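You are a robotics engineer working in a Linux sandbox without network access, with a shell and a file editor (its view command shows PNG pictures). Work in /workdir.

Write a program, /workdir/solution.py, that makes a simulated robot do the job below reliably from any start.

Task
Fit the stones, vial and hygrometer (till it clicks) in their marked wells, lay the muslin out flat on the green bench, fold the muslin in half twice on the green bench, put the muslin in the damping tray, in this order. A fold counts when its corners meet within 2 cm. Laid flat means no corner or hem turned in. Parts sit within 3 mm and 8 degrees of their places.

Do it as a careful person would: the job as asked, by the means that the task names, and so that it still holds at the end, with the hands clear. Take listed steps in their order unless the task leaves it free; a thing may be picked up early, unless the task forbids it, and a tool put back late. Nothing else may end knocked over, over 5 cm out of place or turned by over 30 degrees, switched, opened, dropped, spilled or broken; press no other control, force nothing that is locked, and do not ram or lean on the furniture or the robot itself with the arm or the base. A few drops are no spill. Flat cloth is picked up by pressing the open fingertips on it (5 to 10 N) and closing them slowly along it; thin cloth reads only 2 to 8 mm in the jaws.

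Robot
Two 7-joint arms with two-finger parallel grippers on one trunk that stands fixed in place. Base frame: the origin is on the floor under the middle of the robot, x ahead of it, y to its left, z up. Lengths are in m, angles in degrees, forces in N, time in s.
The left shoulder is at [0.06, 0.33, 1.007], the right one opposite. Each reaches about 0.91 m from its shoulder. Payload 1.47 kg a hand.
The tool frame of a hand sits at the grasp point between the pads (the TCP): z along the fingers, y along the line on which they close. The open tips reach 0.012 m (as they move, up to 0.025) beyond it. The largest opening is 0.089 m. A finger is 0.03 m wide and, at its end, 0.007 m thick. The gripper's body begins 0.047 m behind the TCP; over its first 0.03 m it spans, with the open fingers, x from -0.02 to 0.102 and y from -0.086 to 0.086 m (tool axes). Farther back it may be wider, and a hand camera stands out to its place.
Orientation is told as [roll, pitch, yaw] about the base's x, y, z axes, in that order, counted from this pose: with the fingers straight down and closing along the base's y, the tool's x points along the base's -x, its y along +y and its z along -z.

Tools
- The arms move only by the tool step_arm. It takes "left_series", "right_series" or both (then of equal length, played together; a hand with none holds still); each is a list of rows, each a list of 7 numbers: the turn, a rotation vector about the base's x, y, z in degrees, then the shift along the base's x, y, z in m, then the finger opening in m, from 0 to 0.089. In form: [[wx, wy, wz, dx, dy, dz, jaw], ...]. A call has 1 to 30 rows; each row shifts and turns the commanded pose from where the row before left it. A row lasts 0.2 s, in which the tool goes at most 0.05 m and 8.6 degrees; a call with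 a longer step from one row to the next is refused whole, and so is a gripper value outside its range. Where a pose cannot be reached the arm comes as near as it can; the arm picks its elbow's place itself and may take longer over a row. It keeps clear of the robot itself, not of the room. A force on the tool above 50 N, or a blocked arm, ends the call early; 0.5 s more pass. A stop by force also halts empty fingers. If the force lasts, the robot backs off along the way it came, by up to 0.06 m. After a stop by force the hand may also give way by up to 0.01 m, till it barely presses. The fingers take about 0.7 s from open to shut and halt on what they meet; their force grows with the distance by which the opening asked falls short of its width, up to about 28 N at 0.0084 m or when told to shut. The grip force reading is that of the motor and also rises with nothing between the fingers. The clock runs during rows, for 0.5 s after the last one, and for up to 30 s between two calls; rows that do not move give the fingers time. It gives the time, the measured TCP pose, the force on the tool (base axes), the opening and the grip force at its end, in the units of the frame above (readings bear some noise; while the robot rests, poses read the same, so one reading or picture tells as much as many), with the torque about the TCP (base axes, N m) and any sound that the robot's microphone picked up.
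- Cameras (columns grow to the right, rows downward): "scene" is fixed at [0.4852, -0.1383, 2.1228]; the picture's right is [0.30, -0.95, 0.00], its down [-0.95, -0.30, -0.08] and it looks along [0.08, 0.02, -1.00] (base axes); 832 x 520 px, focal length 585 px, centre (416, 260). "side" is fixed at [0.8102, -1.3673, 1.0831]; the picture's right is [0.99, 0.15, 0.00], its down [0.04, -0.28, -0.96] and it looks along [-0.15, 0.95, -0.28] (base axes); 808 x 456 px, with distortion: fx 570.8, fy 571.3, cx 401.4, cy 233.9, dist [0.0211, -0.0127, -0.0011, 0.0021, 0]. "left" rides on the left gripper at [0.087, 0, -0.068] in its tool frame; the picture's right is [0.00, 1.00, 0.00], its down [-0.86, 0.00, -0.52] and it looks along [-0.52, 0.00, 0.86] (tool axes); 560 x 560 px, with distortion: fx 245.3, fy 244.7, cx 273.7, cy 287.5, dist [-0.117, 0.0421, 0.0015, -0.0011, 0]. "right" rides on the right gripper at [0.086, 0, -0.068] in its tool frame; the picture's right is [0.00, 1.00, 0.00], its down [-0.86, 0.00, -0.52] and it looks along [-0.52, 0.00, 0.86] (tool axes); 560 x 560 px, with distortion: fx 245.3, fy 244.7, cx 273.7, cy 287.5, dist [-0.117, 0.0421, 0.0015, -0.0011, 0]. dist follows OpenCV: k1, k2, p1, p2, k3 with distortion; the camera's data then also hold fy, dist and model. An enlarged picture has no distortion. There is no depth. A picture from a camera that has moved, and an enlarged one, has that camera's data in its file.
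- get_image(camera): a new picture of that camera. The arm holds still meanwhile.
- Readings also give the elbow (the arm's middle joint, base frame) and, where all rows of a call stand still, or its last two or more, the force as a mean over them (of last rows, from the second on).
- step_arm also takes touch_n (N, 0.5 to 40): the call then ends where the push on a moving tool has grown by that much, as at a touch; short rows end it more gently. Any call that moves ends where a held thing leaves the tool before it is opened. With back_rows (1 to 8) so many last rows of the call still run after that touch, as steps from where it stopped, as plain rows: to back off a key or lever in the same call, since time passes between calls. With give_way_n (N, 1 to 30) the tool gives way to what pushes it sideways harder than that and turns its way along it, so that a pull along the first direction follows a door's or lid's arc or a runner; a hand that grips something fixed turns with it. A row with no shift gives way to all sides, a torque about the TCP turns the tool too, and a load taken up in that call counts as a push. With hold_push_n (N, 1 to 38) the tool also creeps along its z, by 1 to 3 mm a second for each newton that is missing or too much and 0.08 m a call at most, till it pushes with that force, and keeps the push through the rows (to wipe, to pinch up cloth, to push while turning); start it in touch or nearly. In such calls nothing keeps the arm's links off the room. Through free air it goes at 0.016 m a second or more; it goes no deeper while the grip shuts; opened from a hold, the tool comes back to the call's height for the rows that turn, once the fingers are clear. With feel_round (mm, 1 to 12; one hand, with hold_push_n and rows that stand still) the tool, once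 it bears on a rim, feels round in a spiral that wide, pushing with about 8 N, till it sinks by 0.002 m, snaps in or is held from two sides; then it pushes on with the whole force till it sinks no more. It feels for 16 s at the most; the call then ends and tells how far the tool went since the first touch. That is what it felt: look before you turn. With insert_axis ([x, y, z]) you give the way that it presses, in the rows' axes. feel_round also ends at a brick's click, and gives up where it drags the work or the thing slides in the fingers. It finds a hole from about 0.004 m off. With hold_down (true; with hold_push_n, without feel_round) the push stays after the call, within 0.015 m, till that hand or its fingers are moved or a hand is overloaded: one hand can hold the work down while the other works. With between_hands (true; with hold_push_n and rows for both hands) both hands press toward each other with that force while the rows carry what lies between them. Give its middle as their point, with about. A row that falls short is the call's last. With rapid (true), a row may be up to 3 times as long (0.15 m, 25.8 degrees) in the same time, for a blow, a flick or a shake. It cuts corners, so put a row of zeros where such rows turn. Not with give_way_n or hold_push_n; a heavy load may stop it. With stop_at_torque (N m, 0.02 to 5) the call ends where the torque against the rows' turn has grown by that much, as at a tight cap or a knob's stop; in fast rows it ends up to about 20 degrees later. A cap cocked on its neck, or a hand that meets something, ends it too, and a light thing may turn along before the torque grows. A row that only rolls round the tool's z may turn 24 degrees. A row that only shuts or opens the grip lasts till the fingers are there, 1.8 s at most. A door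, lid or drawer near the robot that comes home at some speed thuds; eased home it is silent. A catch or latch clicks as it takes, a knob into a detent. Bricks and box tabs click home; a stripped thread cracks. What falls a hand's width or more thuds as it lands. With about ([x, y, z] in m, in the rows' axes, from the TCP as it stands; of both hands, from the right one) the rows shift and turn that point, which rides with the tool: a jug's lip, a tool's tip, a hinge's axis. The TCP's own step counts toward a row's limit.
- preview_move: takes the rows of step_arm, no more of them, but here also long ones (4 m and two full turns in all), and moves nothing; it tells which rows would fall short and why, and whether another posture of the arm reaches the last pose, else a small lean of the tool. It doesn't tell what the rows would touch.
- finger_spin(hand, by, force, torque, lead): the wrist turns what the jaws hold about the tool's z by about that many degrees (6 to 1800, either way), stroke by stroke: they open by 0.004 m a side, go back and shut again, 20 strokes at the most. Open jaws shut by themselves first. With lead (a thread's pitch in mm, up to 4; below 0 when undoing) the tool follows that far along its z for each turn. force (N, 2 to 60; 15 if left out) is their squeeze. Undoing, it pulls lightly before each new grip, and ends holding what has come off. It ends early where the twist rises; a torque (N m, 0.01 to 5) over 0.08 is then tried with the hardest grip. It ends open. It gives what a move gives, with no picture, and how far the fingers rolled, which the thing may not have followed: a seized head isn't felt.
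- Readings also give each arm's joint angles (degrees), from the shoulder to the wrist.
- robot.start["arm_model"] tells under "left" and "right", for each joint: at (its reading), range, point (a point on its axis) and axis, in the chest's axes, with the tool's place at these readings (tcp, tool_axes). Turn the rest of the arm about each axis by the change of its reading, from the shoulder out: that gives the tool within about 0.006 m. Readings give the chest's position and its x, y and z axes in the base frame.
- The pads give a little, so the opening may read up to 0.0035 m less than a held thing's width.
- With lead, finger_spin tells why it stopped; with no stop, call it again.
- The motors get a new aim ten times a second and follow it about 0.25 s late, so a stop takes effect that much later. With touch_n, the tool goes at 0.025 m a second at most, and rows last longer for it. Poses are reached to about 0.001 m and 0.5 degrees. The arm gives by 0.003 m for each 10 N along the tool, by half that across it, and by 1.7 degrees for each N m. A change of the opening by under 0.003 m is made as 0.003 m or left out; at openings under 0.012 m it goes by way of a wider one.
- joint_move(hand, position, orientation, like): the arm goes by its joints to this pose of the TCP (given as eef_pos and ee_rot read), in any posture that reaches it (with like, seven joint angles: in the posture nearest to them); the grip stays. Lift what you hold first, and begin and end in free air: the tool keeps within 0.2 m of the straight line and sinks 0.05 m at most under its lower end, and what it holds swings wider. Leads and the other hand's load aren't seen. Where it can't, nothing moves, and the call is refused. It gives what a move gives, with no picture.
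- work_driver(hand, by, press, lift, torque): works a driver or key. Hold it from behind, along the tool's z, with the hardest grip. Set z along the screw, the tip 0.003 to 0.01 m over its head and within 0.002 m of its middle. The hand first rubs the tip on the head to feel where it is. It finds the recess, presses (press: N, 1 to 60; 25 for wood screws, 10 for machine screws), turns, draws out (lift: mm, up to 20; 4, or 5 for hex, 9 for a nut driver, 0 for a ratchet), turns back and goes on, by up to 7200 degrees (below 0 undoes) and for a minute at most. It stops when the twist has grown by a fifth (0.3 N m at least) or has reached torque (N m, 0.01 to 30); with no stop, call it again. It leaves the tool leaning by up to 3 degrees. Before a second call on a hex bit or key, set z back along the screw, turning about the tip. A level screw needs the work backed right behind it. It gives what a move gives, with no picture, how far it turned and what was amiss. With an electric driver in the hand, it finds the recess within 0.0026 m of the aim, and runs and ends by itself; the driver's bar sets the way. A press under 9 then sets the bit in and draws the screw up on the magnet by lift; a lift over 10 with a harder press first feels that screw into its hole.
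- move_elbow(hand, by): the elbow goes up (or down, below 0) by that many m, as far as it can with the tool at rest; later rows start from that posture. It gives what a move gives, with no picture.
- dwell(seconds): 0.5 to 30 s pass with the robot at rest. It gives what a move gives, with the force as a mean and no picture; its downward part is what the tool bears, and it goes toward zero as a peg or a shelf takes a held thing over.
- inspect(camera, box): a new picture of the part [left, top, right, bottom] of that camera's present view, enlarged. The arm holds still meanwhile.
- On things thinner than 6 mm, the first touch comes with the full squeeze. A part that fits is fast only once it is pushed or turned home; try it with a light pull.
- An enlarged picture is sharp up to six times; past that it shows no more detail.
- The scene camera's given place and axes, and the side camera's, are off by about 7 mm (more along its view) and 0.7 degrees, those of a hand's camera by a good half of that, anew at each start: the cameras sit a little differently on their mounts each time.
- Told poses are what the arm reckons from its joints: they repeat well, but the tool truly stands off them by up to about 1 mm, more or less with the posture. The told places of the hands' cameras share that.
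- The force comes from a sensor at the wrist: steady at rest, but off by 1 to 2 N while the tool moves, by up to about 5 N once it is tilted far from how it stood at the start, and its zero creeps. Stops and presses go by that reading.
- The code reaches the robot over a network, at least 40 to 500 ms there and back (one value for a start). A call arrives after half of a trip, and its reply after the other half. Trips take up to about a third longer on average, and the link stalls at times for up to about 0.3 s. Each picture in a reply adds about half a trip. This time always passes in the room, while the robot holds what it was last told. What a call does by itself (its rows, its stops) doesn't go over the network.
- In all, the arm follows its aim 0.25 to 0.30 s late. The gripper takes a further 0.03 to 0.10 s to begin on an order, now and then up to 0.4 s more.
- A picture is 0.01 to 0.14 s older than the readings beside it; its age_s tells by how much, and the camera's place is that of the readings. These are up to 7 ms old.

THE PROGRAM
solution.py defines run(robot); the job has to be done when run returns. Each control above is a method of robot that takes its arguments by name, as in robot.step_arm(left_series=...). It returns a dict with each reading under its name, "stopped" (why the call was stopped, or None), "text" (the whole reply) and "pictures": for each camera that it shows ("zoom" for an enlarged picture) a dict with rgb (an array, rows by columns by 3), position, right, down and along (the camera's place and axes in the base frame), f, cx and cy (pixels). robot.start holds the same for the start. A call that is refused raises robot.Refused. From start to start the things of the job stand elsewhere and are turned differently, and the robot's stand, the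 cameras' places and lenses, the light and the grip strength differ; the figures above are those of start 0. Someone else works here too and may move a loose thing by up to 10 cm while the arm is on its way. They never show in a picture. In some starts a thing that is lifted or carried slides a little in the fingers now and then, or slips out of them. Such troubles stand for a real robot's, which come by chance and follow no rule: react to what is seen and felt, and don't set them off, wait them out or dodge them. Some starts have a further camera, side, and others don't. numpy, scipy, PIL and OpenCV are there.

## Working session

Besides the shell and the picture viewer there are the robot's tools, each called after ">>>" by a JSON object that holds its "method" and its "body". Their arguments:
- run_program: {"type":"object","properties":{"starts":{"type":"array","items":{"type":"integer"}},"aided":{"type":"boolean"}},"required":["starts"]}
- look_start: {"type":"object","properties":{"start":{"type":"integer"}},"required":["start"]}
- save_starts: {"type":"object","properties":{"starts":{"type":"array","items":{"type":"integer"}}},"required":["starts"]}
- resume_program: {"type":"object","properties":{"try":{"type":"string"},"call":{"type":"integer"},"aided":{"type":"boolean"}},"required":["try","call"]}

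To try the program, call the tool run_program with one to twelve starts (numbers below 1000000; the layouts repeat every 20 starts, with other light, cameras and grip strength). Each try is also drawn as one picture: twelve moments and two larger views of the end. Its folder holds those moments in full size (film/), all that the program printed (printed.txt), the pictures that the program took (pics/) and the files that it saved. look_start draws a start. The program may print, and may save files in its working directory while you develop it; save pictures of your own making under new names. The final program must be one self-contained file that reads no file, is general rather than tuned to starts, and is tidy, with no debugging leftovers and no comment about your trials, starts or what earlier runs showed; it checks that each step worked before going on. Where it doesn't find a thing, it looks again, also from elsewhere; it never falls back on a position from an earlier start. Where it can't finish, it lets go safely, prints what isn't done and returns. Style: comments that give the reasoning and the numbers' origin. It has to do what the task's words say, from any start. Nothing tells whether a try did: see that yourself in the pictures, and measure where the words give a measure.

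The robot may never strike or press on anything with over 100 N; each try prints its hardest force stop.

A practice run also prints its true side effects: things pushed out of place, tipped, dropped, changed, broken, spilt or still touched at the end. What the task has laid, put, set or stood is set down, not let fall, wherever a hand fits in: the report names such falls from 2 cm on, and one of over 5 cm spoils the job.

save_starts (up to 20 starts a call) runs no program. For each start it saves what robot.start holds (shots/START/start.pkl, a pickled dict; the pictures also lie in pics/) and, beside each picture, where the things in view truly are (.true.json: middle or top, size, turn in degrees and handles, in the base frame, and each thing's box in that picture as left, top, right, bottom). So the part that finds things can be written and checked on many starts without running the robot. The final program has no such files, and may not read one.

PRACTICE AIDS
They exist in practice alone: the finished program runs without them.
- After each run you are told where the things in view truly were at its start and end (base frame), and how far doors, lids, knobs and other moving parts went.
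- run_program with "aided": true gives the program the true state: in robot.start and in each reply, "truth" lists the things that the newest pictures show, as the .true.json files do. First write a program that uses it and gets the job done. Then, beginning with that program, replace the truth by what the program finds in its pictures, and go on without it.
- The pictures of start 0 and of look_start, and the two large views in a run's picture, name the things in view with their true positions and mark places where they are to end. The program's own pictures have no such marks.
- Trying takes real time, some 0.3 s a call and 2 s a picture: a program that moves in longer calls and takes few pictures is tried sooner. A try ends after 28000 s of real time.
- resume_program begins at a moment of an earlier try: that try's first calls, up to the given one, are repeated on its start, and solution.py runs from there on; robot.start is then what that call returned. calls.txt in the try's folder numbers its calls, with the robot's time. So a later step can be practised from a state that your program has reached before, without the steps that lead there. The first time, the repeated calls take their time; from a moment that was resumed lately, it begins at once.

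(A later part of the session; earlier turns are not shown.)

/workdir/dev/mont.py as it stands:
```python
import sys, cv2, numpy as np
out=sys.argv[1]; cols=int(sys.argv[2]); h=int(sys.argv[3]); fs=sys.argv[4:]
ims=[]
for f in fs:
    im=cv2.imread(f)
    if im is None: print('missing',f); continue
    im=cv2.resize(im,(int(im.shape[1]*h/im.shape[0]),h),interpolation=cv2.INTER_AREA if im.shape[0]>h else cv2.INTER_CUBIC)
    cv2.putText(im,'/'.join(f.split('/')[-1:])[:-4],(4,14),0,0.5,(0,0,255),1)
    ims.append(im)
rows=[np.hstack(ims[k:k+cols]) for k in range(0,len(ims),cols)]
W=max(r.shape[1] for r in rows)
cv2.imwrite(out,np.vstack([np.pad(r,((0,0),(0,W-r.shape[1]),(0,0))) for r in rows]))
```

>>> {"method": "run_program", "body": {"starts": [0], "aided": true}}

```text
start 0: the program ran to its end; ended at 114 s after 73 calls; force stops 0; side effects: none; picture: runs/004_start0/film.png
truly, at the start (base frame, m): damping tray middle [0.473, -0.455, 0.745], turned -3.0 degrees; clay stone middle [0.413, -0.562, 0.749], turned 177.0 degrees; clay stone middle [0.416, -0.494, 0.749], turned 177.0 degrees; clay stone middle [0.419, -0.427, 0.749], turned 177.0 degrees; water vial middle [0.528, -0.458, 0.774], turned 177.0 degrees; hygrometer middle [0.523, -0.558, 0.748], turned -3.0 degrees; muslin middle [0.637, 0.291, 0.752], its own corners [[0.654, 0.315, 0.734], [0.727, 0.339, 0.746], [0.583, 0.263, 0.768], [0.489, 0.279, 0.734]], 21% lying open; green bench top [0.68, -0.18, 0.73], turned -90.0 degrees; damper top [0.471, -0.498, 0.737], turned -3.0 degrees
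truly, at the end (base frame, m): damping tray middle [0.473, -0.455, 0.745], turned -3.0 degrees; clay stone middle [0.413, -0.562, 0.749], turned 177.0 degrees; clay stone middle [0.416, -0.494, 0.749], turned 177.0 degrees; clay stone middle [0.419, -0.427, 0.749], turned 177.0 degrees; water vial middle [0.528, -0.458, 0.774], turned 177.0 degrees; hygrometer middle [0.523, -0.558, 0.748], turned -3.0 degrees; muslin middle [0.581, 0.254, 0.743], its own corners [[0.632, 0.332, 0.731], [0.719, 0.278, 0.731], [0.486, 0.305, 0.736], [0.496, 0.203, 0.731]], 28% lying open; green bench top [0.68, -0.18, 0.73], turned -90.0 degrees; damper top [0.471, -0.498, 0.737], turned -3.0 degrees
 0.0027 g 4.4 stop None
   truth {'centre': [0.586, 0.262, 0.755], 'corners': [[0.719, 0.304, 0.736], [0.464, 0.3, 0.771], [0.463, 0.259, 0.767], [0.666, 0.206, 0.772]], 'top_z': 0.81, 'own_corners': [[0.647, 0.324, 0.731], [0.719, 0.304, 0.736], [0.484, 0.3, 0.77], [0.522, 0.233, 0.754]], 'lies_open': 0.24}
real 233.62616086006165
   truth {'centre': [0.588, 0.264, 0.744], 'corners': [[0.719, 0.304, 0.734], [0.536, 0.358, 0.733], [0.475, 0.225, 0.731], [0.67, 0.21, 0.774]], 'top_z': 0.783, 'own_corners': [[0.647, 0.324, 0.731], [0.719, 0.304, 0.734], [0.483, 0.3, 0.741], [0.504, 0.224, 0.731]], 'lies_open': 0.26}
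== try 0.06 0.025 45 8 12
touch t 85.7 [0.5291, 0.2257, 0.7642] [0.1, 0.2, 45.0] F [0.5, 0.1, 0.3] w 0.0596 g 0.1 stop stopped in row 5 (left hand): the force on the tool changed by as much as was asked; the commanded pose now lies on the row's line, as far along as the tool got
pinched t 92.4 [0.5309, 0.2257, 0.756] [-0.1, -0.1, 45.0] F [-0.6, 0.3, 9.1] w 0.0032 g 18.0 stop None
lift t 94.4 [0.5271, 0.2261, 0.8053] [0.0, 0.3, 44.9] F [0.3, 0.2, 0.2] w 0.0032 g 17.9 stop None
   truth {'centre': [0.583, 0.255, 0.763], 'corners': [[0.72, 0.277, 0.731], [0.469, 0.283, 0.749], [0.491, 0.192, 0.766], [0.649, 0.185, 0.757]], 'top_z': 0.812, 'own_corners': [[0.635, 0.328, 0.731], [0.72, 0.277, 0.731], [0.491, 0.278, 0.747], [0.519, 0.193, 0.742]], 'lies_open': 0.22}
real 307.4356551170349
   truth {'centre': [0.582, 0.257, 0.745], 'corners': [[0.654, 0.184, 0.748], [0.71, 0.287, 0.738], [0.454, 0.296, 0.743], [0.46, 0.214, 0.731]], 'top_z': 0.777, 'own_corners': [[0.636, 0.328, 0.731], [0.72, 0.278, 0.731], [0.488, 0.304, 0.735], [0.488, 0.209, 0.731]], 'lies_open': 0.28}
== try 0.04 0.035 0 8 8
touch t 103.8 [0.5231, 0.2108, 0.7562] [0.1, 0.1, -0.2] F [0.5, 0.5, 1.6] w 0.04 g 0.6 stop stopped in row 9 (left hand): the force on the tool changed by as much as was asked; the commanded pose now lies on the row's line, as far along as the tool got
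pinched t 107.5 [0.5247, 0.2103, 0.7564] [0.2, -0.1, 0.0] F [-0.4, -0.2, 7.4] w 0.0027 g 11.9 stop None
lift t 109.5 [0.5208, 0.2119, 0.8051] [0.2, -0.1, 0.0] F [0.4, 0.1, 0.1] w 0.0027 g 11.8 stop None
   truth {'centre': [0.582, 0.251, 0.749], 'corners': [[0.719, 0.278, 0.731], [0.465, 0.299, 0.742], [0.488, 0.197, 0.737], [0.655, 0.182, 0.744]], 'top_z': 0.793, 'own_corners': [[0.632, 0.332, 0.731], [0.719, 0.278, 0.731], [0.486, 0.296, 0.735], [0.517, 0.205, 0.731]], 'lies_open': 0.27}
real 366.5783221721649
```

```bash
cd /workdir; grep -E "^(==|pinch|lift|real)" runs/004_start0/printed.txt; P=runs/004_start0/pics; python3 dev/mont.py v/a.png 4 380 $P/*zoom.png
```

```text
== try 0.07 0.035 0 8 12
pinched t 19.7 [0.5262, 0.2819, 0.7567] [0.3, -0.4, 0.1] F [0.0, 1.0, 7.3] w 0.0072 g 3.7 stop None
lift t 21.9 [0.5221, 0.2803, 0.8057] [0.2, 0.1, 0.1] F [0.1, 0.0, -0.3] w 0.0016 g 24.8 stop None
real 65.39848923683167
== try 0.05 0.03 0 10 12
pinched t 35.5 [0.5, 0.2413, 0.7554] [-0.2, 0.0, 0.0] F [-0.9, 1.7, 9.9] w 0.002 g 28.2 stop None
lift t 37.6 [0.495, 0.2407, 0.8054] [-0.2, 0.0, 0.0] F [-0.1, 0.1, 0.1] w 0.002 g 28.2 stop None
real 102.52311253547668
== try 0.07 0.03 90 8 12
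pinched t 55.5 [0.4961, 0.2282, 0.7554] [-0.3, 0.1, 90.1] F [0.8, 0.3, 7.3] w 0.002 g 27.7 stop None
lift t 57.5 [0.4906, 0.2288, 0.806] [0.2, -0.2, 90.1] F [0.7, 0.1, 0.2] w 0.002 g 27.8 stop None
real 156.62927079200745
== try 0.05 0.02 90 8 12
pinched t 75.3 [0.5178, 0.2258, 0.7562] [-0.8, -0.2, 89.8] F [0.0, 0.3, 6.7] w 0.004 g 7.5 stop None
lift t 77.3 [0.5144, 0.2263, 0.8058] [-0.4, 0.0, 89.7] F [0.0, 0.1, 0.1] w 0.0027 g 4.4 stop None
real 233.62616086006165
== try 0.06 0.025 45 8 12
pinched t 92.4 [0.5309, 0.2257, 0.756] [-0.1, -0.1, 45.0] F [-0.6, 0.3, 9.1] w 0.0032 g 18.0 stop None
lift t 94.4 [0.5271, 0.2261, 0.8053] [0.0, 0.3, 44.9] F [0.3, 0.2, 0.2] w 0.0032 g 17.9 stop None
real 307.4356551170349
== try 0.04 0.035 0 8 8
pinched t 107.5 [0.5247, 0.2103, 0.7564] [0.2, -0.1, 0.0] F [-0.4, -0.2, 7.4] w 0.0027 g 11.9 stop None
lift t 109.5 [0.5208, 0.2119, 0.8051] [0.2, -0.1, 0.0] F [0.4, 0.1, 0.1] w 0.0027 g 11.8 stop None
real 366.5783221721649
```

View /workdir/v/a.png

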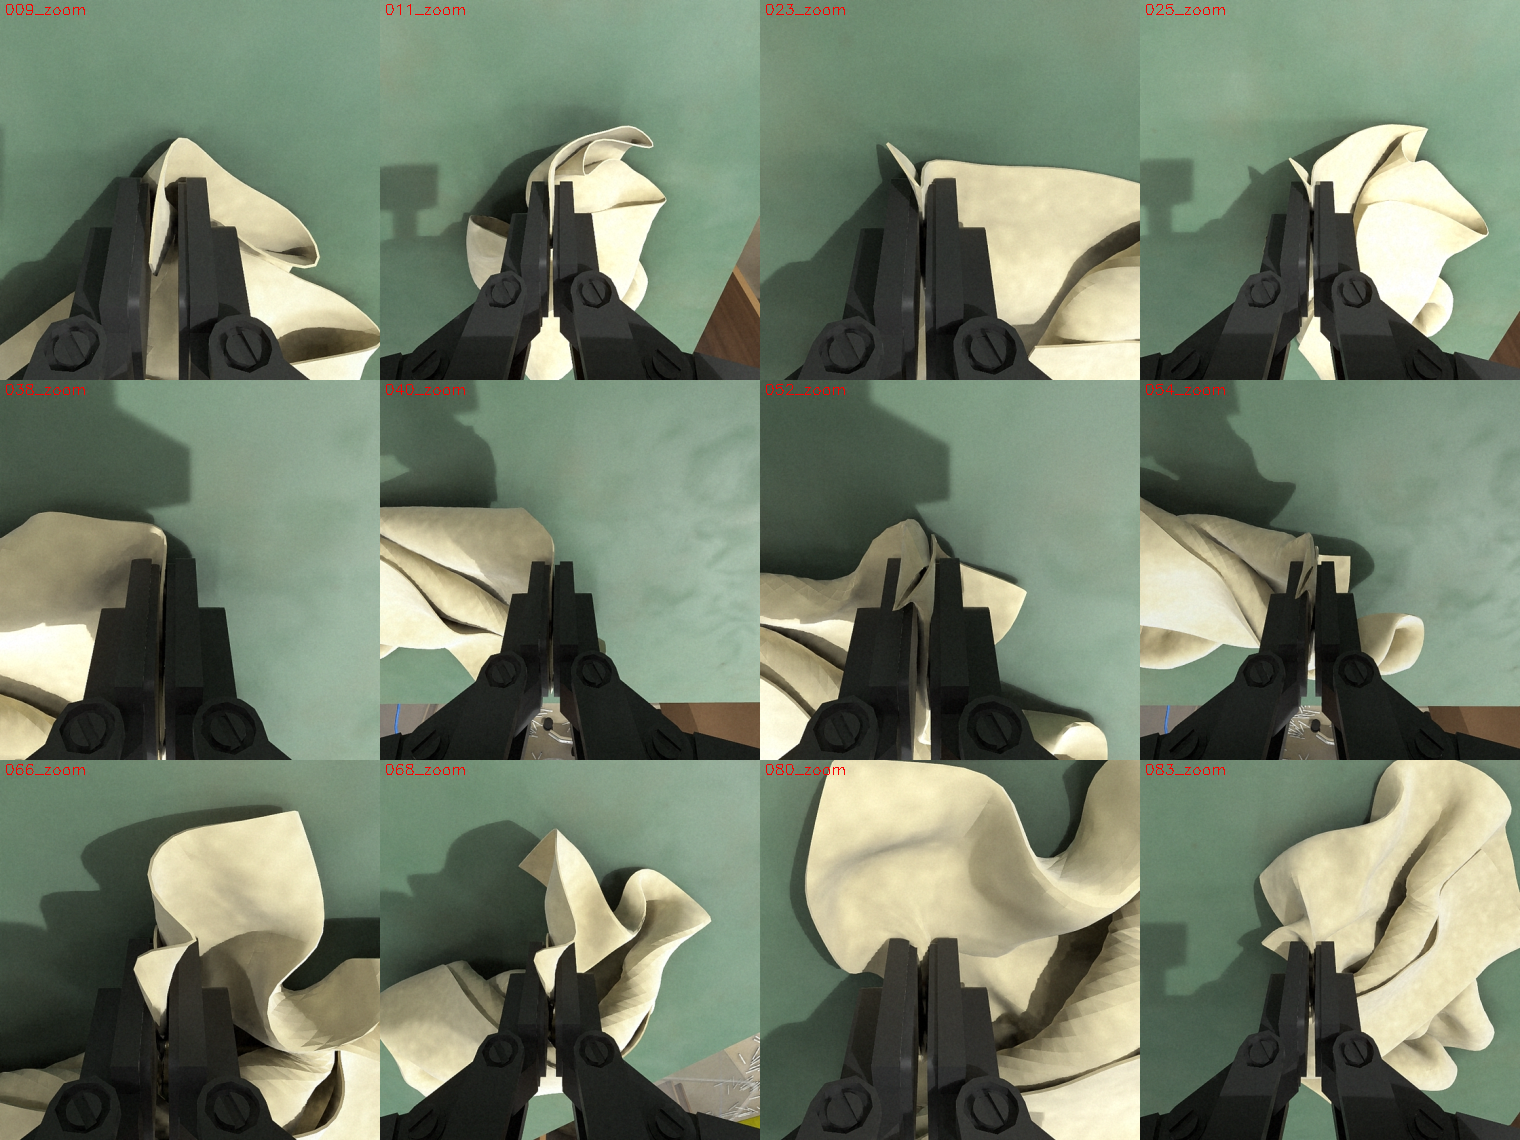

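```bash
cd /workdir; cat > dev/base.py <<'EOF'
import numpy as np, cv2, time
from scipy.spatial.transform import Rotation as Rot

HANDS = ('left', 'right')
DOWN = np.diag([-1.0, 1.0, -1.0])
def unit(v):
    v = np.asarray(v, float); return v / max(np.linalg.norm(v), 1e-12)
def heading(v): return float(np.degrees(np.arctan2(v[1], v[0])))
def toward(deg): return np.array([np.cos(np.radians(deg)), np.sin(np.radians(deg))])
def wrap(a): return (a + 180.0) % 360.0 - 180.0
def other(h): return 'left' if h == 'right' else 'right'

class Pose:
    """TCP place, yaw (not wrapped), lean (direction the fingers point to, times degrees), opening."""
    def __init__(s, p, yaw, lean=(0, 0), jaw=0.0):
        s.p, s.yaw, s.lean, s.jaw = np.array(p, float), float(yaw), np.array(lean, float), float(jaw)
    def but(s, p=None, xy=None, z=None, yaw=None, lean=None, jaw=None):
        q = s.p.copy() if p is None else np.array(p, float)
        if xy is not None: q[:2] = xy
        if z is not None: q[2] = z
        return Pose(q, s.yaw if yaw is None else yaw, s.lean if lean is None else lean, s.jaw if jaw is None else jaw)
    def mix(s, o, t):
        return Pose(s.p + t * (o.p - s.p), s.yaw + t * (o.yaw - s.yaw), s.lean + t * (o.lean - s.lean), s.jaw + t * (o.jaw - s.jaw))
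    @property
    def R(s):
        return (Rot.from_rotvec([s.lean[1], -s.lean[0], 0], degrees=True) * Rot.from_euler('z', s.yaw, degrees=True)).as_matrix() @ DOWN

def pose_from(p, R, near_yaw, jaw):
    z = R[:, 2]
    lean = unit(z[:2]) * np.degrees(np.arctan2(np.linalg.norm(z[:2]), -z[2]))
    flat = Rot.from_rotvec([-lean[1], lean[0], 0], degrees=True).as_matrix() @ R @ DOWN
    return Pose(p, near_yaw + wrap(heading(flat[:, 0]) - near_yaw), lean, jaw)

class Bot:
    def __init__(s, robot):
        s.r = robot; s.last = robot.start; s.t0 = time.time()
        s.shoulder = {'left': np.array([0.06, 0.33, 1.007]), 'right': np.array([0.06, -0.33, 1.007])}
        s.cmd = {}
        for h in HANDS:
            j7 = s.last[h + '_joint angles'][6]
            guess = s.azimuth(h, s.last[h + '_eef_pos']) + 180 + (j7 if h == 'left' else -j7)
            w = s.last[h + '_width']
            s.cmd[h] = pose_from(s.last[h + '_eef_pos'], s.R(h), guess, w if w > 0.01 else 0.0)
    def azimuth(s, h, p): return heading(np.asarray(p)[:2] - s.shoulder[h][:2])
    def R(s, h): return Rot.from_euler('xyz', s.last[h + '_ee_rot'], degrees=True).as_matrix() @ DOWN
    def read(s, h): return pose_from(s.last[h + '_eef_pos'], s.R(h), s.cmd[h].yaw, s.cmd[h].jaw)
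    def width(s, h): return s.last[h + '_width']
    def call(s, name, **k):
        o = getattr(s.r, name)(**k)
        if 'left_eef_pos' in o: s.last = o
        return o
    def legal_yaw(s, h, p, yaw, period=180, near=None):
        a = s.azimuth(h, p); near = s.cmd[h].yaw if near is None else near
        c = [y for y in yaw + period * np.arange(-6, 7) if 15 <= y - a <= 345]
        return float(min(c, key=lambda y: abs(y - near))) if c else None
    def play(s, paths, **kw):
        n = len(next(iter(paths.values()))); stopped = None
        for k in range(0, n, 30):
            series = {}
            for h, path in paths.items():
                rows, a = [], s.cmd[h]
                for q in path[k:k + 30]:
                    w = Rot.from_matrix(q.R @ a.R.T).as_rotvec(degrees=True)
                    rows.append([*map(float, w), *map(float, q.p - a.p), float(np.clip(q.jaw, 0, 0.089))]); a = q
                series[h + '_series'] = rows; s.cmd[h] = a
            o = s.call('step_arm', **series, **kw); stopped = o['stopped']
            for h in paths:
                m = s.read(h)
                if stopped or np.linalg.norm(m.p - s.cmd[h].p) > 0.008: 
                    if not stopped: print('   off', h, (m.p - s.cmd[h].p).round(4))
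                    s.cmd[h] = m
                elif 'hold_push_n' in kw: s.cmd[h].p[2] = m.p[2] - 0.0003 * kw['hold_push_n']
            if stopped:
                if 'touch_n' not in kw: print('   STOP', stopped)
                break
        return stopped
    def path(s, goals, step=0.04, turn=8.0, ease=True):
        """goals: hand -> list of poses (same count)"""
        out = {h: [] for h in goals}; at = {h: s.cmd[h] for h in goals}
        for k in range(len(next(iter(goals.values())))):
            n = 1
            for h in goals:
                a, b = at[h], goals[h][k]
                n = max(n, np.linalg.norm(b.p - a.p) / step, (abs(b.yaw - a.yaw) + np.linalg.norm(b.lean - a.lean)) / turn)
            n = int(np.ceil(n - 1e-9))
            for h in goals:
                out[h] += [at[h].mix(goals[h][k], (i + 1) / n) for i in range(n)]; at[h] = goals[h][k]
        return out
    def go(s, left=None, right=None, step=0.04, turn=8.0, rest=0, **kw):
        goals = {h: g if isinstance(g, list) else [g] for h, g in (('left', left), ('right', right)) if g is not None}
        p = s.path(goals, step, turn)
        for h in p: p[h] += [p[h][-1]] * rest
        return s.play(p, **kw)
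    def go1(s, h, goal, **kw): return s.go(**{h: goal}, **kw)
    def show(s, tag, h):
        o = s.last
        print(tag, h, 't', o['time'], 'real %.0f' % (time.time() - s.t0), o[h + '_eef_pos'], o[h + '_ee_rot'], 'F', o[h + '_wrist_force'], 'w', o[h + '_width'], 'g', o[h + '_grasp_force'], 'j7', o[h + '_joint angles'][6])
    def truth(s, name='muslin', cams=('scene', 'side', 'left', 'right')):
        for cam in cams:
            o = s.r.get_image(camera=cam)
            for t in o.get('truth', []):
                if t['name'] == name:
                    print('   truth', {k: v for k, v in t.items() if k in ('own_corners', 'lies_open', 'top_z')}); return t
    def pinch(s, h, xy, yaw, jaw=0.06, push=8, z0=0.83, n=10):
        q = Pose([*xy, z0], s.legal_yaw(h, xy, yaw), (0, 0), jaw)
        s.go1(h, [q, q.but(z=0.772)])
        s.go1(h, q.but(z=0.745), step=0.004, touch_n=4); s.show('touch', h)
        q = s.cmd[h]
        s.play({h: [q] * 2 + [q.but(jaw=j) for j in np.linspace(jaw, 0, n + 1)[1:]] + [q.but(jaw=0)] * 2}, hold_push_n=push); s.show('pinched', h)
    def zoom_on(s, cam, centre, half):
        p = s.r.start['pictures'][cam] if cam in s.r.start['pictures'] else s.r.get_image(camera=cam)['pictures'][cam]
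        d = np.array(centre) - p['position']; z = d @ p['along']
        u, v = p['cx'] + p['f'] * (d @ p['right']) / z, p['cy'] + p['f'] * (d @ p['down']) / z
        H, W = p['rgb'].shape[:2]; r = half * p['f'] / z
        return s.r.inspect(camera=cam, box=[int(max(0, u - r * W / H)), int(max(0, v - r)), int(min(W, u + r * W / H)), int(min(H, v + r))])
EOF
cat dev/base.py > solution.py; cat >> solution.py <<'EOF'

def run(robot):
    b = Bot(robot)
    t = b.truth()
    b.go(right=Pose([0.25,-0.62,1.1],b.cmd['right'].yaw,(0,0),0.089))
    h='left'
    xy=np.array(t['centre'][:2])
    for rnd in range(3):
        if rnd==0:
            b.pinch(h,xy,90,jaw=0.07,z0=0.86)
        elif rnd==1:
            C=np.array(t['own_corners'])[:,:2]
            c=C[np.argmax(np.linalg.norm(C-b.cmd[h].p[:2],axis=1))]
            d=unit(np.array(t['centre'][:2])-c)
            b.pinch(h,c+0.02*d,heading(d)+90,jaw=0.06)
        q=b.cmd[h]
        top=np.array([0.52,0.12])
        lean=25*unit(top-b.shoulder[h][:2])
        yaw=q.yaw if rnd<2 else b.legal_yaw(h,top,q.yaw+90)
        b.go1(h,[q.but(z=0.85),q.but(xy=top,z=1.33,lean=lean,yaw=yaw)],rest=4); b.show('up',h)
        t=b.truth()
        b.zoom_on('side',[0.52,0.12,1.0],0.33)
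        if rnd==0:
            b.go1(h,[b.cmd[h].but(xy=[0.68,0.12],z=1.15)],rest=4)
            q=b.cmd[h]
            b.go1(h,[q.but(xy=[0.33,0.12],z=0.79,lean=(0,0))],step=0.03)
            b.go1(h,b.cmd[h].but(jaw=0.05))
            b.go1(h,b.cmd[h].but(z=0.95))
        else:
            b.go1(h,[b.cmd[h].but(xy=[0.66,0.05],z=1.27,lean=(35,-10))],rest=4)
            q=b.cmd[h]
            b.go1(h,[q.but(xy=[0.30,0.28],z=0.79,lean=(0,0))],step=0.03)
        b.show('laid',h)
        t=b.truth()
        b.zoom_on('scene',[0.52,0.15,0.73],0.27)
EOF
```

```text
(no output)
```

>>> {"method": "run_program", "body": {"starts": [1,7,8,10,11,15], "aided": true}}

```text
start 1: the program ran to its end; ended at 71 s after 31 calls; force stops 0; side effects: wj muslin is still touched; picture: runs/005_start1/film.png
truly, at the start (base frame, m): damping tray middle [0.417, -0.452, 0.745], turned -1.0 degrees; clay stone middle [0.361, -0.561, 0.749], turned 179.0 degrees; clay stone middle [0.362, -0.493, 0.749], turned 179.0 degrees; clay stone middle [0.363, -0.425, 0.749], turned 179.0 degrees; water vial middle [0.472, -0.453, 0.774], turned 179.0 degrees; hygrometer middle [0.471, -0.553, 0.748], turned -1.0 degrees; muslin middle [0.603, 0.324, 0.752], its own corners [[0.617, 0.384, 0.731], [0.698, 0.328, 0.743], [0.575, 0.279, 0.753], [0.521, 0.374, 0.731]], 16% lying open; green bench top [0.58, -0.18, 0.73], turned -90.0 degrees; damper top [0.417, -0.495, 0.737], turned -1.0 degrees
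truly, at the end (base frame, m): damping tray middle [0.417, -0.452, 0.745], turned -1.0 degrees; clay stone middle [0.361, -0.561, 0.749], turned 179.0 degrees; clay stone middle [0.362, -0.493, 0.749], turned 179.0 degrees; clay stone middle [0.363, -0.425, 0.749], turned 179.0 degrees; water vial middle [0.472, -0.453, 0.774], turned 179.0 degrees; hygrometer middle [0.471, -0.553, 0.748], turned -1.0 degrees; muslin middle [0.424, 0.233, 0.745], its own corners [[0.36, 0.198, 0.731], [0.296, 0.279, 0.766], [0.445, 0.259, 0.76], [0.602, 0.173, 0.746]], 36% lying open; green bench top [0.58, -0.18, 0.73], turned -90.0 degrees; damper top [0.417, -0.495, 0.737], turned -1.0 degrees
   truth {'top_z': 0.807, 'own_corners': [[0.617, 0.384, 0.731], [0.698, 0.328, 0.743], [0.575, 0.279, 0.753], [0.521, 0.374, 0.731]], 'lies_open': 0.16}
touch left t 9.7 real 24 [0.6036, 0.3245, 0.76] [0.0, 0.0, 90.1] F [0.4, -0.4, 2.1] w 0.0705 g 0.6 j7 -92.3
pinched left t 14.8 real 57 [0.603, 0.325, 0.7667] [0.1, 0.0, 90.3] F [-2.1, 0.0, 9.1] w 0.0108 g 27.0 j7 -92.1
up left t 19.7 real 91 [0.5185, 0.1204, 1.3282] [-22.8, 10.1, 88.0] F [0.4, -0.4, -0.2] w 0.0075 g 19.5 j7 -65.3
   truth {'top_z': 1.34, 'own_corners': [[0.518, 0.162, 1.194], [0.569, 0.124, 1.157], [0.522, 0.049, 1.287], [0.525, 0.071, 1.189]], 'lies_open': 0.08}
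laid left t 30.2 real 145 [0.3289, 0.121, 0.9475] [0.0, 0.1, 90.2] F [0.7, -0.1, -0.8] w 0.0497 g 0.2 j7 -56.7
   truth {'top_z': 0.791, 'own_corners': [[0.404, 0.186, 0.731], [0.465, 0.15, 0.732], [0.314, 0.06, 0.737], [0.379, 0.09, 0.731]], 'lies_open': 0.16}
touch left t 34.8 real 157 [0.4452, 0.1441, 0.7539] [0.3, 0.2, 107.4] F [0.1, -0.1, 1.7] w 0.0608 g 0.5 j7 -44.3
pinched left t 43.7 real 189 [0.4455, 0.1428, 0.7568] [0.3, 0.1, 107.3] F [-1.5, -0.2, 8.1] w 0.0029 g 10.2 j7 -44.1
up left t 48.4 real 209 [0.5202, 0.12, 1.3288] [-19.2, 16.1, 104.8] F [0.3, -0.7, -0.1] w 0.0029 g 9.8 j7 -47.6
   truth {'top_z': 1.321, 'own_corners': [[0.575, 0.008, 1.07], [0.531, 0.114, 1.308], [0.537, 0.106, 1.098], [0.529, 0.134, 0.967]], 'lies_open': 0.14}
laid left t 56.6 real 239 [0.2991, 0.2809, 0.789] [-0.3, -0.1, 107.3] F [0.4, -0.2, -0.1] w 0.0029 g 9.6 j7 -60.0
   truth {'top_z': 0.785, 'own_corners': [[0.381, 0.137, 0.731], [0.301, 0.279, 0.765], [0.475, 0.207, 0.755], [0.532, 0.167, 0.75]], 'lies_open': 0.29}
up left t 62.0 real 260 [0.5197, 0.1197, 1.3289] [-17.5, -18.4, 20.4] F [0.6, -0.3, -0.2] w 0.0029 g 9.7 j7 -138.1
   truth {'top_z': 1.332, 'own_corners': [[0.479, 0.158, 1.042], [0.526, 0.113, 1.306], [0.554, 0.083, 1.091], [0.593, 0.137, 0.936]], 'lies_open': 0.14}
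laid left t 70.3 real 288 [0.2985, 0.2812, 0.7901] [-0.2, -0.1, 17.3] F [0.6, -0.3, -0.2] w 0.0029 g 9.8 j7 -140.4
   truth {'top_z': 0.787, 'own_corners': [[0.36, 0.198, 0.731], [0.297, 0.279, 0.766], [0.445, 0.259, 0.76], [0.602, 0.173, 0.746]], 'lies_open': 0.36}

start 7: the program ran to its end; ended at 71 s after 31 calls; force stops 0; side effects: wj muslin is still touched; picture: runs/005_start7/film.png
truly, at the start (base frame, m): damping tray middle [0.39, -0.42, 0.745], turned 163.0 degrees; clay stone middle [0.475, -0.331, 0.749], turned -17.0 degrees; clay stone middle [0.455, -0.396, 0.749], turned -17.0 degrees; clay stone middle [0.435, -0.461, 0.749], turned -17.0 degrees; water vial middle [0.337, -0.404, 0.774], turned -17.0 degrees; hygrometer middle [0.367, -0.308, 0.748], turned 163.0 degrees; muslin middle [0.6, 0.27, 0.755], its own corners [[0.639, 0.279, 0.731], [0.686, 0.296, 0.753], [0.534, 0.265, 0.779], [0.457, 0.288, 0.731]], 16% lying open; green bench top [0.58, -0.18, 0.73], turned -90.0 degrees; damper top [0.403, -0.379, 0.737], turned 163.0 degrees
truly, at the end (base frame, m): damping tray middle [0.39, -0.42, 0.745], turned 163.0 degrees; clay stone middle [0.475, -0.331, 0.749], turned -17.0 degrees; clay stone middle [0.455, -0.396, 0.749], turned -17.0 degrees; clay stone middle [0.435, -0.461, 0.749], turned -17.0 degrees; water vial middle [0.337, -0.404, 0.774], turned -17.0 degrees; hygrometer middle [0.367, -0.308, 0.748], turned 163.0 degrees; muslin middle [0.341, 0.239, 0.748], its own corners [[0.403, 0.101, 0.735], [0.303, 0.283, 0.775], [0.415, 0.255, 0.764], [0.476, 0.203, 0.731]], 27% lying open; green bench top [0.58, -0.18, 0.73], turned -90.0 degrees; damper top [0.403, -0.379, 0.737], turned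 163.0 degrees
   truth {'top_z': 0.804, 'own_corners': [[0.639, 0.279, 0.731], [0.686, 0.296, 0.753], [0.534, 0.265, 0.779], [0.457, 0.288, 0.731]], 'lies_open': 0.16}
touch left t 9.7 real 23 [0.6002, 0.2695, 0.7641] [0.0, 0.1, 89.9] F [0.4, 0.3, 0.9] w 0.0686 g 0.0 j7 -88.8
pinched left t 15.0 real 60 [0.6012, 0.2696, 0.7639] [-0.2, 0.1, 90.1] F [-0.6, 0.6, 7.8] w 0.0099 g 25.0 j7 -88.5
up left t 19.8 real 101 [0.5191, 0.12, 1.3273] [-23.0, 9.9, 87.7] F [0.1, 0.3, -0.2] w 0.0079 g 20.3 j7 -65.6
   truth {'top_z': 1.337, 'own_corners': [[0.53, 0.122, 1.248], [0.584, 0.139, 1.227], [0.511, 0.126, 1.262], [0.511, 0.058, 1.194]], 'lies_open': 0.09}
laid left t 30.2 real 168 [0.3287, 0.12, 0.9476] [-0.1, 0.1, 89.8] F [0.2, 0.3, 0.0] w 0.0495 g 0.1 j7 -54.2
   truth {'top_z': 0.793, 'own_corners': [[0.364, 0.13, 0.735], [0.418, 0.152, 0.747], [0.272, 0.141, 0.731], [0.395, 0.08, 0.731]], 'lies_open': 0.13}
touch left t 34.9 real 184 [0.399, 0.1429, 0.7572] [0.1, 0.0, 114.2] F [0.3, 0.3, 2.1] w 0.0607 g 0.0 j7 -36.0
pinched left t 43.8 real 230 [0.4001, 0.1427, 0.7588] [-0.3, 0.2, 114.3] F [0.1, -0.3, 6.7] w 0.005 g 4.4 j7 -35.6
up left t 48.6 real 259 [0.5198, 0.1201, 1.3281] [-17.1, 18.3, 111.5] F [0.2, 0.5, 0.0] w 0.0026 g 28.2 j7 -41.1
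   truth {'top_z': 1.329, 'own_corners': [[0.623, 0.091, 1.109], [0.524, 0.124, 1.313], [0.506, 0.122, 1.155], [0.503, 0.1, 1.039]], 'lies_open': 0.11}
laid left t 56.7 real 293 [0.299, 0.2814, 0.7884] [-0.1, 0.3, 114.5] F [0.5, 0.0, 0.5] w 0.0026 g 28.0 j7 -49.9
   truth {'top_z': 0.789, 'own_corners': [[0.492, 0.213, 0.756], [0.297, 0.287, 0.774], [0.372, 0.211, 0.732], [0.429, 0.166, 0.731]], 'lies_open': 0.19}
up left t 62.1 real 322 [0.5191, 0.1207, 1.3288] [-19.6, -15.9, 27.5] F [0.2, -0.1, -0.2] w 0.0026 g 27.7 j7 -131.1
   truth {'top_z': 1.319, 'own_corners': [[0.516, 0.022, 1.071], [0.529, 0.12, 1.317], [0.554, 0.139, 1.157], [0.525, 0.154, 1.031]], 'lies_open': 0.11}
laid left t 70.2 real 353 [0.2984, 0.2815, 0.7888] [-0.3, -0.1, 24.6] F [0.6, 0.3, -0.1] w 0.0026 g 27.7 j7 -130.1
   truth {'top_z': 0.783, 'own_corners': [[0.403, 0.101, 0.735], [0.303, 0.283, 0.774], [0.415, 0.255, 0.765], [0.476, 0.203, 0.731]], 'lies_open': 0.27}

start 8: the program ran to its end; ended at 68 s after 31 calls; force stops 0; side effects: wj muslin is still touched; picture: runs/005_start8/film.png
truly, at the start (base frame, m): damping tray middle [0.374, -0.465, 0.745], turned 19.0 degrees; clay stone middle [0.358, -0.587, 0.749], turned -161.0 degrees; clay stone middle [0.336, -0.523, 0.749], turned -161.0 degrees; clay stone middle [0.313, -0.459, 0.749], turned -161.0 degrees; water vial middle [0.426, -0.447, 0.774], turned -161.0 degrees; hygrometer middle [0.459, -0.541, 0.748], turned 19.0 degrees; muslin middle [0.589, 0.273, 0.752], its own corners [[0.59, 0.324, 0.731], [0.661, 0.332, 0.752], [0.565, 0.206, 0.731], [0.438, 0.266, 0.737]], 18% lying open; green bench top [0.58, -0.18, 0.73], turned -90.0 degrees; damper top [0.388, -0.506, 0.737], turned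 19.0 degrees
truly, at the end (base frame, m): damping tray middle [0.374, -0.465, 0.745], turned 19.0 degrees; clay stone middle [0.358, -0.587, 0.749], turned -161.0 degrees; clay stone middle [0.336, -0.523, 0.749], turned -161.0 degrees; clay stone middle [0.313, -0.459, 0.749], turned -161.0 degrees; water vial middle [0.426, -0.447, 0.774], turned -161.0 degrees; hygrometer middle [0.459, -0.541, 0.748], turned 19.0 degrees; muslin middle [0.363, 0.224, 0.747], its own corners [[0.508, 0.129, 0.74], [0.297, 0.279, 0.786], [0.361, 0.228, 0.741], [0.437, 0.173, 0.736]], 22% lying open; green bench top [0.58, -0.18, 0.73], turned -90.0 degrees; damper top [0.388, -0.506, 0.737], turned 19.0 degrees
   truth {'top_z': 0.795, 'own_corners': [[0.59, 0.324, 0.731], [0.661, 0.332, 0.752], [0.565, 0.206, 0.731], [0.438, 0.266, 0.737]], 'lies_open': 0.18}
touch left t 7.5 real 20 [0.5895, 0.2727, 0.7607] [0.0, -0.1, 90.0] F [0.1, -0.3, 1.1] w 0.07 g 0.4 j7 -86.2
pinched left t 11.6 real 47 [0.5914, 0.2723, 0.7647] [-0.3, 0.2, 89.7] F [-0.1, -0.5, 8.5] w 0.0121 g 23.9 j7 -86.6
up left t 16.3 real 81 [0.5204, 0.1213, 1.3267] [-22.9, 10.4, 87.9] F [0.1, -0.1, 0.0] w 0.0079 g 25.4 j7 -65.7
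   truth {'top_z': 1.345, 'own_corners': [[0.549, 0.178, 1.232], [0.583, 0.14, 1.219], [0.51, 0.036, 1.303], [0.53, 0.102, 1.178]], 'lies_open': 0.08}
laid left t 26.8 real 139 [0.3305, 0.1205, 0.9476] [-0.1, 0.3, 90.1] F [0.1, 0.3, 0.1] w 0.0504 g 0.0 j7 -56.3
   truth {'top_z': 0.794, 'own_corners': [[0.371, 0.195, 0.731], [0.406, 0.168, 0.752], [0.308, 0.043, 0.731], [0.401, 0.127, 0.731]], 'lies_open': 0.13}
touch left t 31.1 real 153 [0.3917, 0.1559, 0.7578] [0.1, 0.1, 129.3] F [-0.3, 0.3, 2.8] w 0.0601 g 0.5 j7 -20.4
pinched left t 41.2 real 199 [0.3929, 0.1559, 0.7587] [0.0, 0.4, 129.4] F [-1.3, -0.2, 8.8] w 0.0073 g 3.4 j7 -20.6
up left t 45.9 real 225 [0.5199, 0.12, 1.3281] [-11.4, 22.5, 127.2] F [0.3, 0.2, 0.0] w 0.0024 g 25.7 j7 -25.9
   truth {'top_z': 1.326, 'own_corners': [[0.613, 0.153, 1.065], [0.525, 0.116, 1.326], [0.517, 0.034, 1.158], [0.546, 0.052, 1.029]], 'lies_open': 0.1}
laid left t 53.9 real 256 [0.2987, 0.2812, 0.7884] [-0.2, 0.3, 129.5] F [0.0, 0.0, -0.2] w 0.0024 g 25.9 j7 -39.0
   truth {'top_z': 0.788, 'own_corners': [[0.523, 0.204, 0.731], [0.302, 0.278, 0.784], [0.353, 0.147, 0.746], [0.485, 0.08, 0.741]], 'lies_open': 0.27}
up left t 59.3 real 278 [0.5195, 0.1202, 1.3288] [-22.6, -10.4, 41.4] F [-0.1, 0.2, -0.1] w 0.0024 g 25.2 j7 -116.5
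   truth {'top_z': 1.326, 'own_corners': [[0.494, 0.024, 1.028], [0.519, 0.117, 1.326], [0.506, 0.156, 1.144], [0.464, 0.142, 1.011]], 'lies_open': 0.09}
laid left t 67.3 real 311 [0.2981, 0.282, 0.789] [-0.2, 0.2, 39.5] F [0.2, -0.1, 0.1] w 0.0024 g 25.3 j7 -119.4
   truth {'top_z': 0.79, 'own_corners': [[0.508, 0.129, 0.74], [0.296, 0.28, 0.786], [0.36, 0.228, 0.741], [0.437, 0.173, 0.736]], 'lies_open': 0.22}

start 10: the program ran to its end; ended at 67 s after 31 calls; force stops 0; side effects: wj muslin is still touched; picture: runs/005_start10/film.png
truly, at the start (base frame, m): damping tray middle [0.421, -0.522, 0.745], turned 7.0 degrees; clay stone middle [0.379, -0.637, 0.749], turned -173.0 degrees; clay stone middle [0.371, -0.57, 0.749], turned -173.0 degrees; clay stone middle [0.363, -0.502, 0.749], turned -173.0 degrees; water vial middle [0.476, -0.515, 0.774], turned -173.0 degrees; hygrometer middle [0.487, -0.615, 0.748], turned 7.0 degrees; muslin middle [0.532, 0.191, 0.753], its own corners [[0.534, 0.229, 0.732], [0.619, 0.226, 0.74], [0.502, 0.145, 0.765], [0.386, 0.171, 0.733]], 17% lying open; green bench top [0.58, -0.23, 0.73], turned -90.0 degrees; damper top [0.426, -0.564, 0.737], turned 7.0 degrees
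truly, at the end (base frame, m): damping tray middle [0.421, -0.522, 0.745], turned 7.0 degrees; clay stone middle [0.379, -0.637, 0.749], turned -173.0 degrees; clay stone middle [0.371, -0.57, 0.749], turned -173.0 degrees; clay stone middle [0.363, -0.502, 0.749], turned -173.0 degrees; water vial middle [0.476, -0.515, 0.774], turned -173.0 degrees; hygrometer middle [0.487, -0.615, 0.748], turned 7.0 degrees; muslin middle [0.405, 0.19, 0.747], its own corners [[0.297, 0.286, 0.772], [0.436, 0.3, 0.731], [0.543, 0.165, 0.731], [0.486, 0.109, 0.76]], 32% lying open; green bench top [0.58, -0.23, 0.73], turned -90.0 degrees; damper top [0.426, -0.564, 0.737], turned 7.0 degrees
   truth {'top_z': 0.801, 'own_corners': [[0.534, 0.229, 0.732], [0.619, 0.226, 0.74], [0.502, 0.145, 0.765], [0.386, 0.171, 0.733]], 'lies_open': 0.17}
touch left t 8.4 real 22 [0.5331, 0.1906, 0.7605] [-0.2, 0.0, 89.8] F [0.5, -0.2, 1.9] w 0.0672 g 0.9 j7 -76.3
   off left [ 0.0019 -0.0003  0.009 ]
pinched left t 12.0 real 47 [0.535, 0.1903, 0.7695] [-0.7, 0.3, 89.8] F [1.4, -0.8, 9.0] w 0.0137 g 25.7 j7 -76.3
up left t 16.6 real 80 [0.5165, 0.1208, 1.3231] [-22.2, 9.8, 88.0] F [0.0, 0.0, -0.1] w 0.0081 g 21.2 j7 -65.5
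   truth {'top_z': 1.339, 'own_corners': [[0.543, 0.198, 1.263], [0.575, 0.143, 1.232], [0.518, 0.071, 1.301], [0.529, 0.068, 1.171]], 'lies_open': 0.08}
   off left [-0.0039  0.0015 -0.0069]
laid left t 26.6 real 138 [0.3261, 0.1215, 0.9431] [0.4, -0.1, 90.0] F [-0.1, 0.4, 0.3] w 0.0504 g 0.1 j7 -54.2
   truth {'top_z': 0.795, 'own_corners': [[0.327, 0.212, 0.731], [0.391, 0.155, 0.734], [0.295, 0.068, 0.742], [0.412, 0.096, 0.738]], 'lies_open': 0.14}
touch left t 32.0 real 153 [0.3299, 0.1915, 0.7554] [0.1, 0.1, 2.6] F [0.5, -0.1, 1.7] w 0.0595 g 0.4 j7 -149.0
pinched left t 41.6 real 190 [0.33, 0.1903, 0.7579] [-0.1, -0.3, 2.5] F [-1.3, -0.8, 9.7] w 0.0029 g 12.5 j7 -148.4
up left t 46.4 real 213 [0.5195, 0.1196, 1.3291] [-11.6, -22.3, 5.1] F [0.2, 0.0, -0.1] w 0.0029 g 12.7 j7 -152.8
   truth {'top_z': 1.326, 'own_corners': [[0.531, 0.117, 1.314], [0.594, 0.139, 1.18], [0.539, 0.15, 0.947], [0.535, 0.113, 1.012]], 'lies_open': 0.09}
laid left t 54.1 real 248 [0.2986, 0.2815, 0.7891] [-0.1, -0.2, 2.4] F [0.5, 0.3, 0.2] w 0.0029 g 13.1 j7 -151.6
   truth {'top_z': 0.791, 'own_corners': [[0.303, 0.282, 0.771], [0.427, 0.257, 0.731], [0.563, 0.137, 0.731], [0.488, 0.174, 0.733]], 'lies_open': 0.31}
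up left t 59.2 real 267 [0.5192, 0.1207, 1.3296] [-22.4, 10.9, 90.1] F [0.1, 0.0, -0.2] w 0.0023 g 12.6 j7 -63.2
   truth {'top_z': 1.332, 'own_corners': [[0.526, 0.121, 1.312], [0.523, 0.164, 1.17], [0.514, 0.12, 0.949], [0.546, 0.091, 1.021]], 'lies_open': 0.09}
laid left t 66.8 real 297 [0.2978, 0.2815, 0.7898] [0.0, 0.0, 92.4] F [-0.5, 0.1, 0.5] w 0.0023 g 12.7 j7 -71.1
   truth {'top_z': 0.789, 'own_corners': [[0.297, 0.286, 0.772], [0.436, 0.3, 0.731], [0.543, 0.165, 0.731], [0.486, 0.11, 0.761]], 'lies_open': 0.32}

start 11: the program ran to its end; ended at 73 s after 31 calls; force stops 0; side effects: wj muslin is still touched; picture: runs/005_start11/film.png
truly, at the start (base frame, m): damping tray middle [0.342, -0.477, 0.745], turned -172.0 degrees; clay stone middle [0.382, -0.361, 0.749], turned 8.0 degrees; clay stone middle [0.391, -0.428, 0.749], turned 8.0 degrees; clay stone middle [0.4, -0.495, 0.749], turned 8.0 degrees; water vial middle [0.287, -0.484, 0.774], turned 8.0 degrees; hygrometer middle [0.274, -0.385, 0.748], turned -172.0 degrees; muslin middle [0.562, 0.201, 0.75], its own corners [[0.598, 0.223, 0.731], [0.677, 0.185, 0.739], [0.484, 0.231, 0.757], [0.438, 0.257, 0.731]], 22% lying open; green bench top [0.58, -0.23, 0.73], turned -90.0 degrees; damper top [0.336, -0.434, 0.737], turned -172.0 degrees
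truly, at the end (base frame, m): damping tray middle [0.342, -0.477, 0.745], turned -172.0 degrees; clay stone middle [0.382, -0.361, 0.749], turned 8.0 degrees; clay stone middle [0.391, -0.428, 0.749], turned 8.0 degrees; clay stone middle [0.4, -0.495, 0.749], turned 8.0 degrees; water vial middle [0.287, -0.484, 0.774], turned 8.0 degrees; hygrometer middle [0.274, -0.385, 0.748], turned -172.0 degrees; muslin middle [0.418, 0.211, 0.744], its own corners [[0.424, 0.156, 0.731], [0.307, 0.288, 0.753], [0.348, 0.243, 0.731], [0.585, 0.094, 0.737]], 39% lying open; green bench top [0.58, -0.23, 0.73], turned -90.0 degrees; damper top [0.336, -0.434, 0.737], turned -172.0 degrees
   truth {'top_z': 0.787, 'own_corners': [[0.598, 0.223, 0.731], [0.677, 0.185, 0.739], [0.484, 0.231, 0.757], [0.438, 0.257, 0.731]], 'lies_open': 0.22}
touch left t 9.5 real 22 [0.5621, 0.2012, 0.7531] [-0.1, -0.1, 90.1] F [0.4, 0.1, 1.0] w 0.0699 g 0.4 j7 -79.2
pinched left t 14.3 real 52 [0.5644, 0.2008, 0.7591] [-0.3, 0.1, 90.0] F [-0.1, 0.1, 9.0] w 0.0081 g 18.8 j7 -79.3
up left t 19.1 real 83 [0.5196, 0.1209, 1.3265] [-22.8, 10.1, 87.9] F [-0.3, -0.1, -0.4] w 0.0072 g 17.0 j7 -65.6
   truth {'top_z': 1.348, 'own_corners': [[0.527, 0.175, 1.244], [0.557, 0.054, 1.214], [0.505, 0.11, 1.264], [0.528, 0.076, 1.156]], 'lies_open': 0.09}
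laid left t 30.2 real 138 [0.3301, 0.1212, 0.9467] [0.2, 0.3, 90.2] F [0.1, -0.1, 0.2] w 0.0501 g 0.1 j7 -54.1
   truth {'top_z': 0.802, 'own_corners': [[0.332, 0.191, 0.731], [0.428, 0.057, 0.731], [0.285, 0.132, 0.731], [0.423, 0.096, 0.731]], 'lies_open': 0.14}
touch left t 35.1 real 150 [0.4117, 0.0691, 0.7561] [0.4, 0.3, 57.5] F [0.3, -0.1, 1.4] w 0.06 g 0.1 j7 -85.6
pinched left t 43.9 real 188 [0.4129, 0.0682, 0.759] [0.0, 0.3, 57.3] F [-0.8, 0.5, 8.3] w 0.0069 g 7.8 j7 -85.7
up left t 48.7 real 210 [0.5194, 0.1202, 1.328] [-24.9, -3.5, 58.0] F [-0.1, -0.1, -0.3] w 0.0024 g 28.6 j7 -98.2
   truth {'top_z': 1.315, 'own_corners': [[0.53, 0.167, 1.043], [0.536, 0.105, 1.294], [0.565, 0.075, 1.139], [0.493, 0.131, 0.927]], 'lies_open': 0.1}
laid left t 57.4 real 245 [0.2978, 0.2807, 0.7886] [-0.5, -0.1, 57.3] F [-0.1, -0.3, 0.0] w 0.0024 g 28.2 j7 -103.6
   truth {'top_z': 0.777, 'own_corners': [[0.463, 0.202, 0.731], [0.302, 0.269, 0.76], [0.447, 0.223, 0.737], [0.537, 0.129, 0.731]], 'lies_open': 0.33}
up left t 63.2 real 268 [0.5191, 0.1201, 1.3289] [-4.3, 24.6, 146.4] F [-0.2, 0.0, -0.2] w 0.0024 g 27.6 j7 -7.7
   truth {'top_z': 1.326, 'own_corners': [[0.469, 0.084, 1.049], [0.54, 0.12, 1.298], [0.558, 0.149, 1.13], [0.549, 0.062, 0.933]], 'lies_open': 0.12}
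laid left t 71.8 real 300 [0.2975, 0.2812, 0.7889] [-0.3, 0.0, 147.3] F [0.2, -0.2, -0.1] w 0.0024 g 27.6 j7 -21.4
   truth {'top_z': 0.776, 'own_corners': [[0.424, 0.156, 0.731], [0.307, 0.288, 0.753], [0.348, 0.243, 0.731], [0.585, 0.094, 0.737]], 'lies_open': 0.39}

start 15: the program ran to its end; ended at 63 s after 31 calls; force stops 0; side effects: wj muslin is still touched; picture: runs/005_start15/film.png
truly, at the start (base frame, m): damping tray middle [0.499, -0.283, 0.745], turned 99.0 degrees; clay stone middle [0.616, -0.32, 0.749], turned -81.0 degrees; clay stone middle [0.549, -0.331, 0.749], turned -81.0 degrees; clay stone middle [0.482, -0.342, 0.749], turned -81.0 degrees; water vial middle [0.49, -0.229, 0.774], turned -81.0 degrees; hygrometer middle [0.589, -0.213, 0.748], turned 99.0 degrees; muslin middle [0.613, 0.293, 0.752], its own corners [[0.632, 0.317, 0.731], [0.703, 0.342, 0.756], [0.551, 0.276, 0.775], [0.476, 0.233, 0.731]], 18% lying open; green bench top [0.63, -0.13, 0.73], turned -90.0 degrees; damper top [0.541, -0.276, 0.737], turned 99.0 degrees
truly, at the end (base frame, m): damping tray middle [0.499, -0.283, 0.745], turned 99.0 degrees; clay stone middle [0.616, -0.32, 0.749], turned -81.0 degrees; clay stone middle [0.549, -0.331, 0.749], turned -81.0 degrees; clay stone middle [0.482, -0.342, 0.749], turned -81.0 degrees; water vial middle [0.49, -0.229, 0.774], turned -81.0 degrees; hygrometer middle [0.589, -0.213, 0.748], turned 99.0 degrees; muslin middle [0.439, 0.217, 0.741], its own corners [[0.425, 0.091, 0.732], [0.282, 0.287, 0.775], [0.426, 0.087, 0.731], [0.662, 0.202, 0.731]], 44% lying open; green bench top [0.63, -0.13, 0.73], turned -90.0 degrees; damper top [0.541, -0.276, 0.737], turned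 99.0 degrees
   truth {'top_z': 0.794, 'own_corners': [[0.632, 0.317, 0.731], [0.703, 0.342, 0.756], [0.551, 0.276, 0.775], [0.476, 0.233, 0.731]], 'lies_open': 0.18}
touch left t 8.8 real 22 [0.6138, 0.2928, 0.7562] [-0.3, 0.0, 90.1] F [0.1, 0.0, 2.4] w 0.0692 g 0.6 j7 -98.1
pinched left t 13.8 real 55 [0.6162, 0.293, 0.7637] [-0.7, 0.2, 90.1] F [1.6, -0.7, 8.2] w 0.0084 g 24.1 j7 -97.9
up left t 18.5 real 88 [0.5193, 0.1205, 1.3266] [-22.9, 10.2, 88.1] F [0.5, -0.1, -0.1] w 0.0053 g 28.3 j7 -65.5
   truth {'top_z': 1.333, 'own_corners': [[0.513, 0.167, 1.201], [0.591, 0.078, 1.14], [0.501, 0.106, 1.288], [0.5, 0.045, 1.184]], 'lies_open': 0.09}
laid left t 28.2 real 144 [0.3296, 0.1209, 0.9462] [0.2, 0.3, 90.0] F [-0.3, 0.1, -0.5] w 0.0505 g 0.0 j7 -49.8
   truth {'top_z': 0.793, 'own_corners': [[0.352, 0.146, 0.731], [0.477, 0.085, 0.733], [0.29, 0.116, 0.755], [0.359, 0.065, 0.757]], 'lies_open': 0.16}
touch left t 32.3 real 155 [0.4579, 0.0901, 0.7527] [0.6, 0.0, 75.2] F [0.4, 0.1, 1.9] w 0.06 g 0.1 j7 -79.0
pinched left t 37.8 real 174 [0.4588, 0.0894, 0.7563] [0.2, 0.2, 75.1] F [-1.3, 0.7, 7.7] w 0.0019 g 27.4 j7 -78.9
up left t 42.4 real 194 [0.5197, 0.1201, 1.327] [-24.8, 4.0, 74.3] F [0.1, 0.0, -0.2] w 0.0019 g 27.8 j7 -80.5
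   truth {'top_z': 1.324, 'own_corners': [[0.555, 0.044, 1.052], [0.529, 0.133, 1.314], [0.484, 0.115, 1.021], [0.549, 0.09, 0.872]], 'lies_open': 0.12}
laid left t 50.1 real 221 [0.2989, 0.2811, 0.7879] [-0.2, 0.1, 75.3] F [0.3, -0.1, 0.1] w 0.0019 g 27.9 j7 -80.9
   truth {'top_z': 0.783, 'own_corners': [[0.468, 0.11, 0.731], [0.303, 0.297, 0.774], [0.464, 0.182, 0.731], [0.613, 0.072, 0.733]], 'lies_open': 0.45}
up left t 55.1 real 240 [0.5193, 0.1207, 1.3281] [4.1, 24.6, 166.0] F [0.3, 0.2, -0.4] w 0.0023 g 27.7 j7 9.8
   truth {'top_z': 1.33, 'own_corners': [[0.579, 0.152, 1.064], [0.509, 0.123, 1.309], [0.473, 0.095, 1.002], [0.52, 0.071, 0.879]], 'lies_open': 0.13}
laid left t 62.8 real 263 [0.2984, 0.2822, 0.7884] [-0.4, 0.4, 165.1] F [-0.2, 0.1, 0.1] w 0.0023 g 28.3 j7 0.6
   truth {'top_z': 0.784, 'own_corners': [[0.425, 0.091, 0.732], [0.281, 0.287, 0.775], [0.426, 0.087, 0.731], [0.662, 0.202, 0.731]], 'lies_open': 0.44}
```

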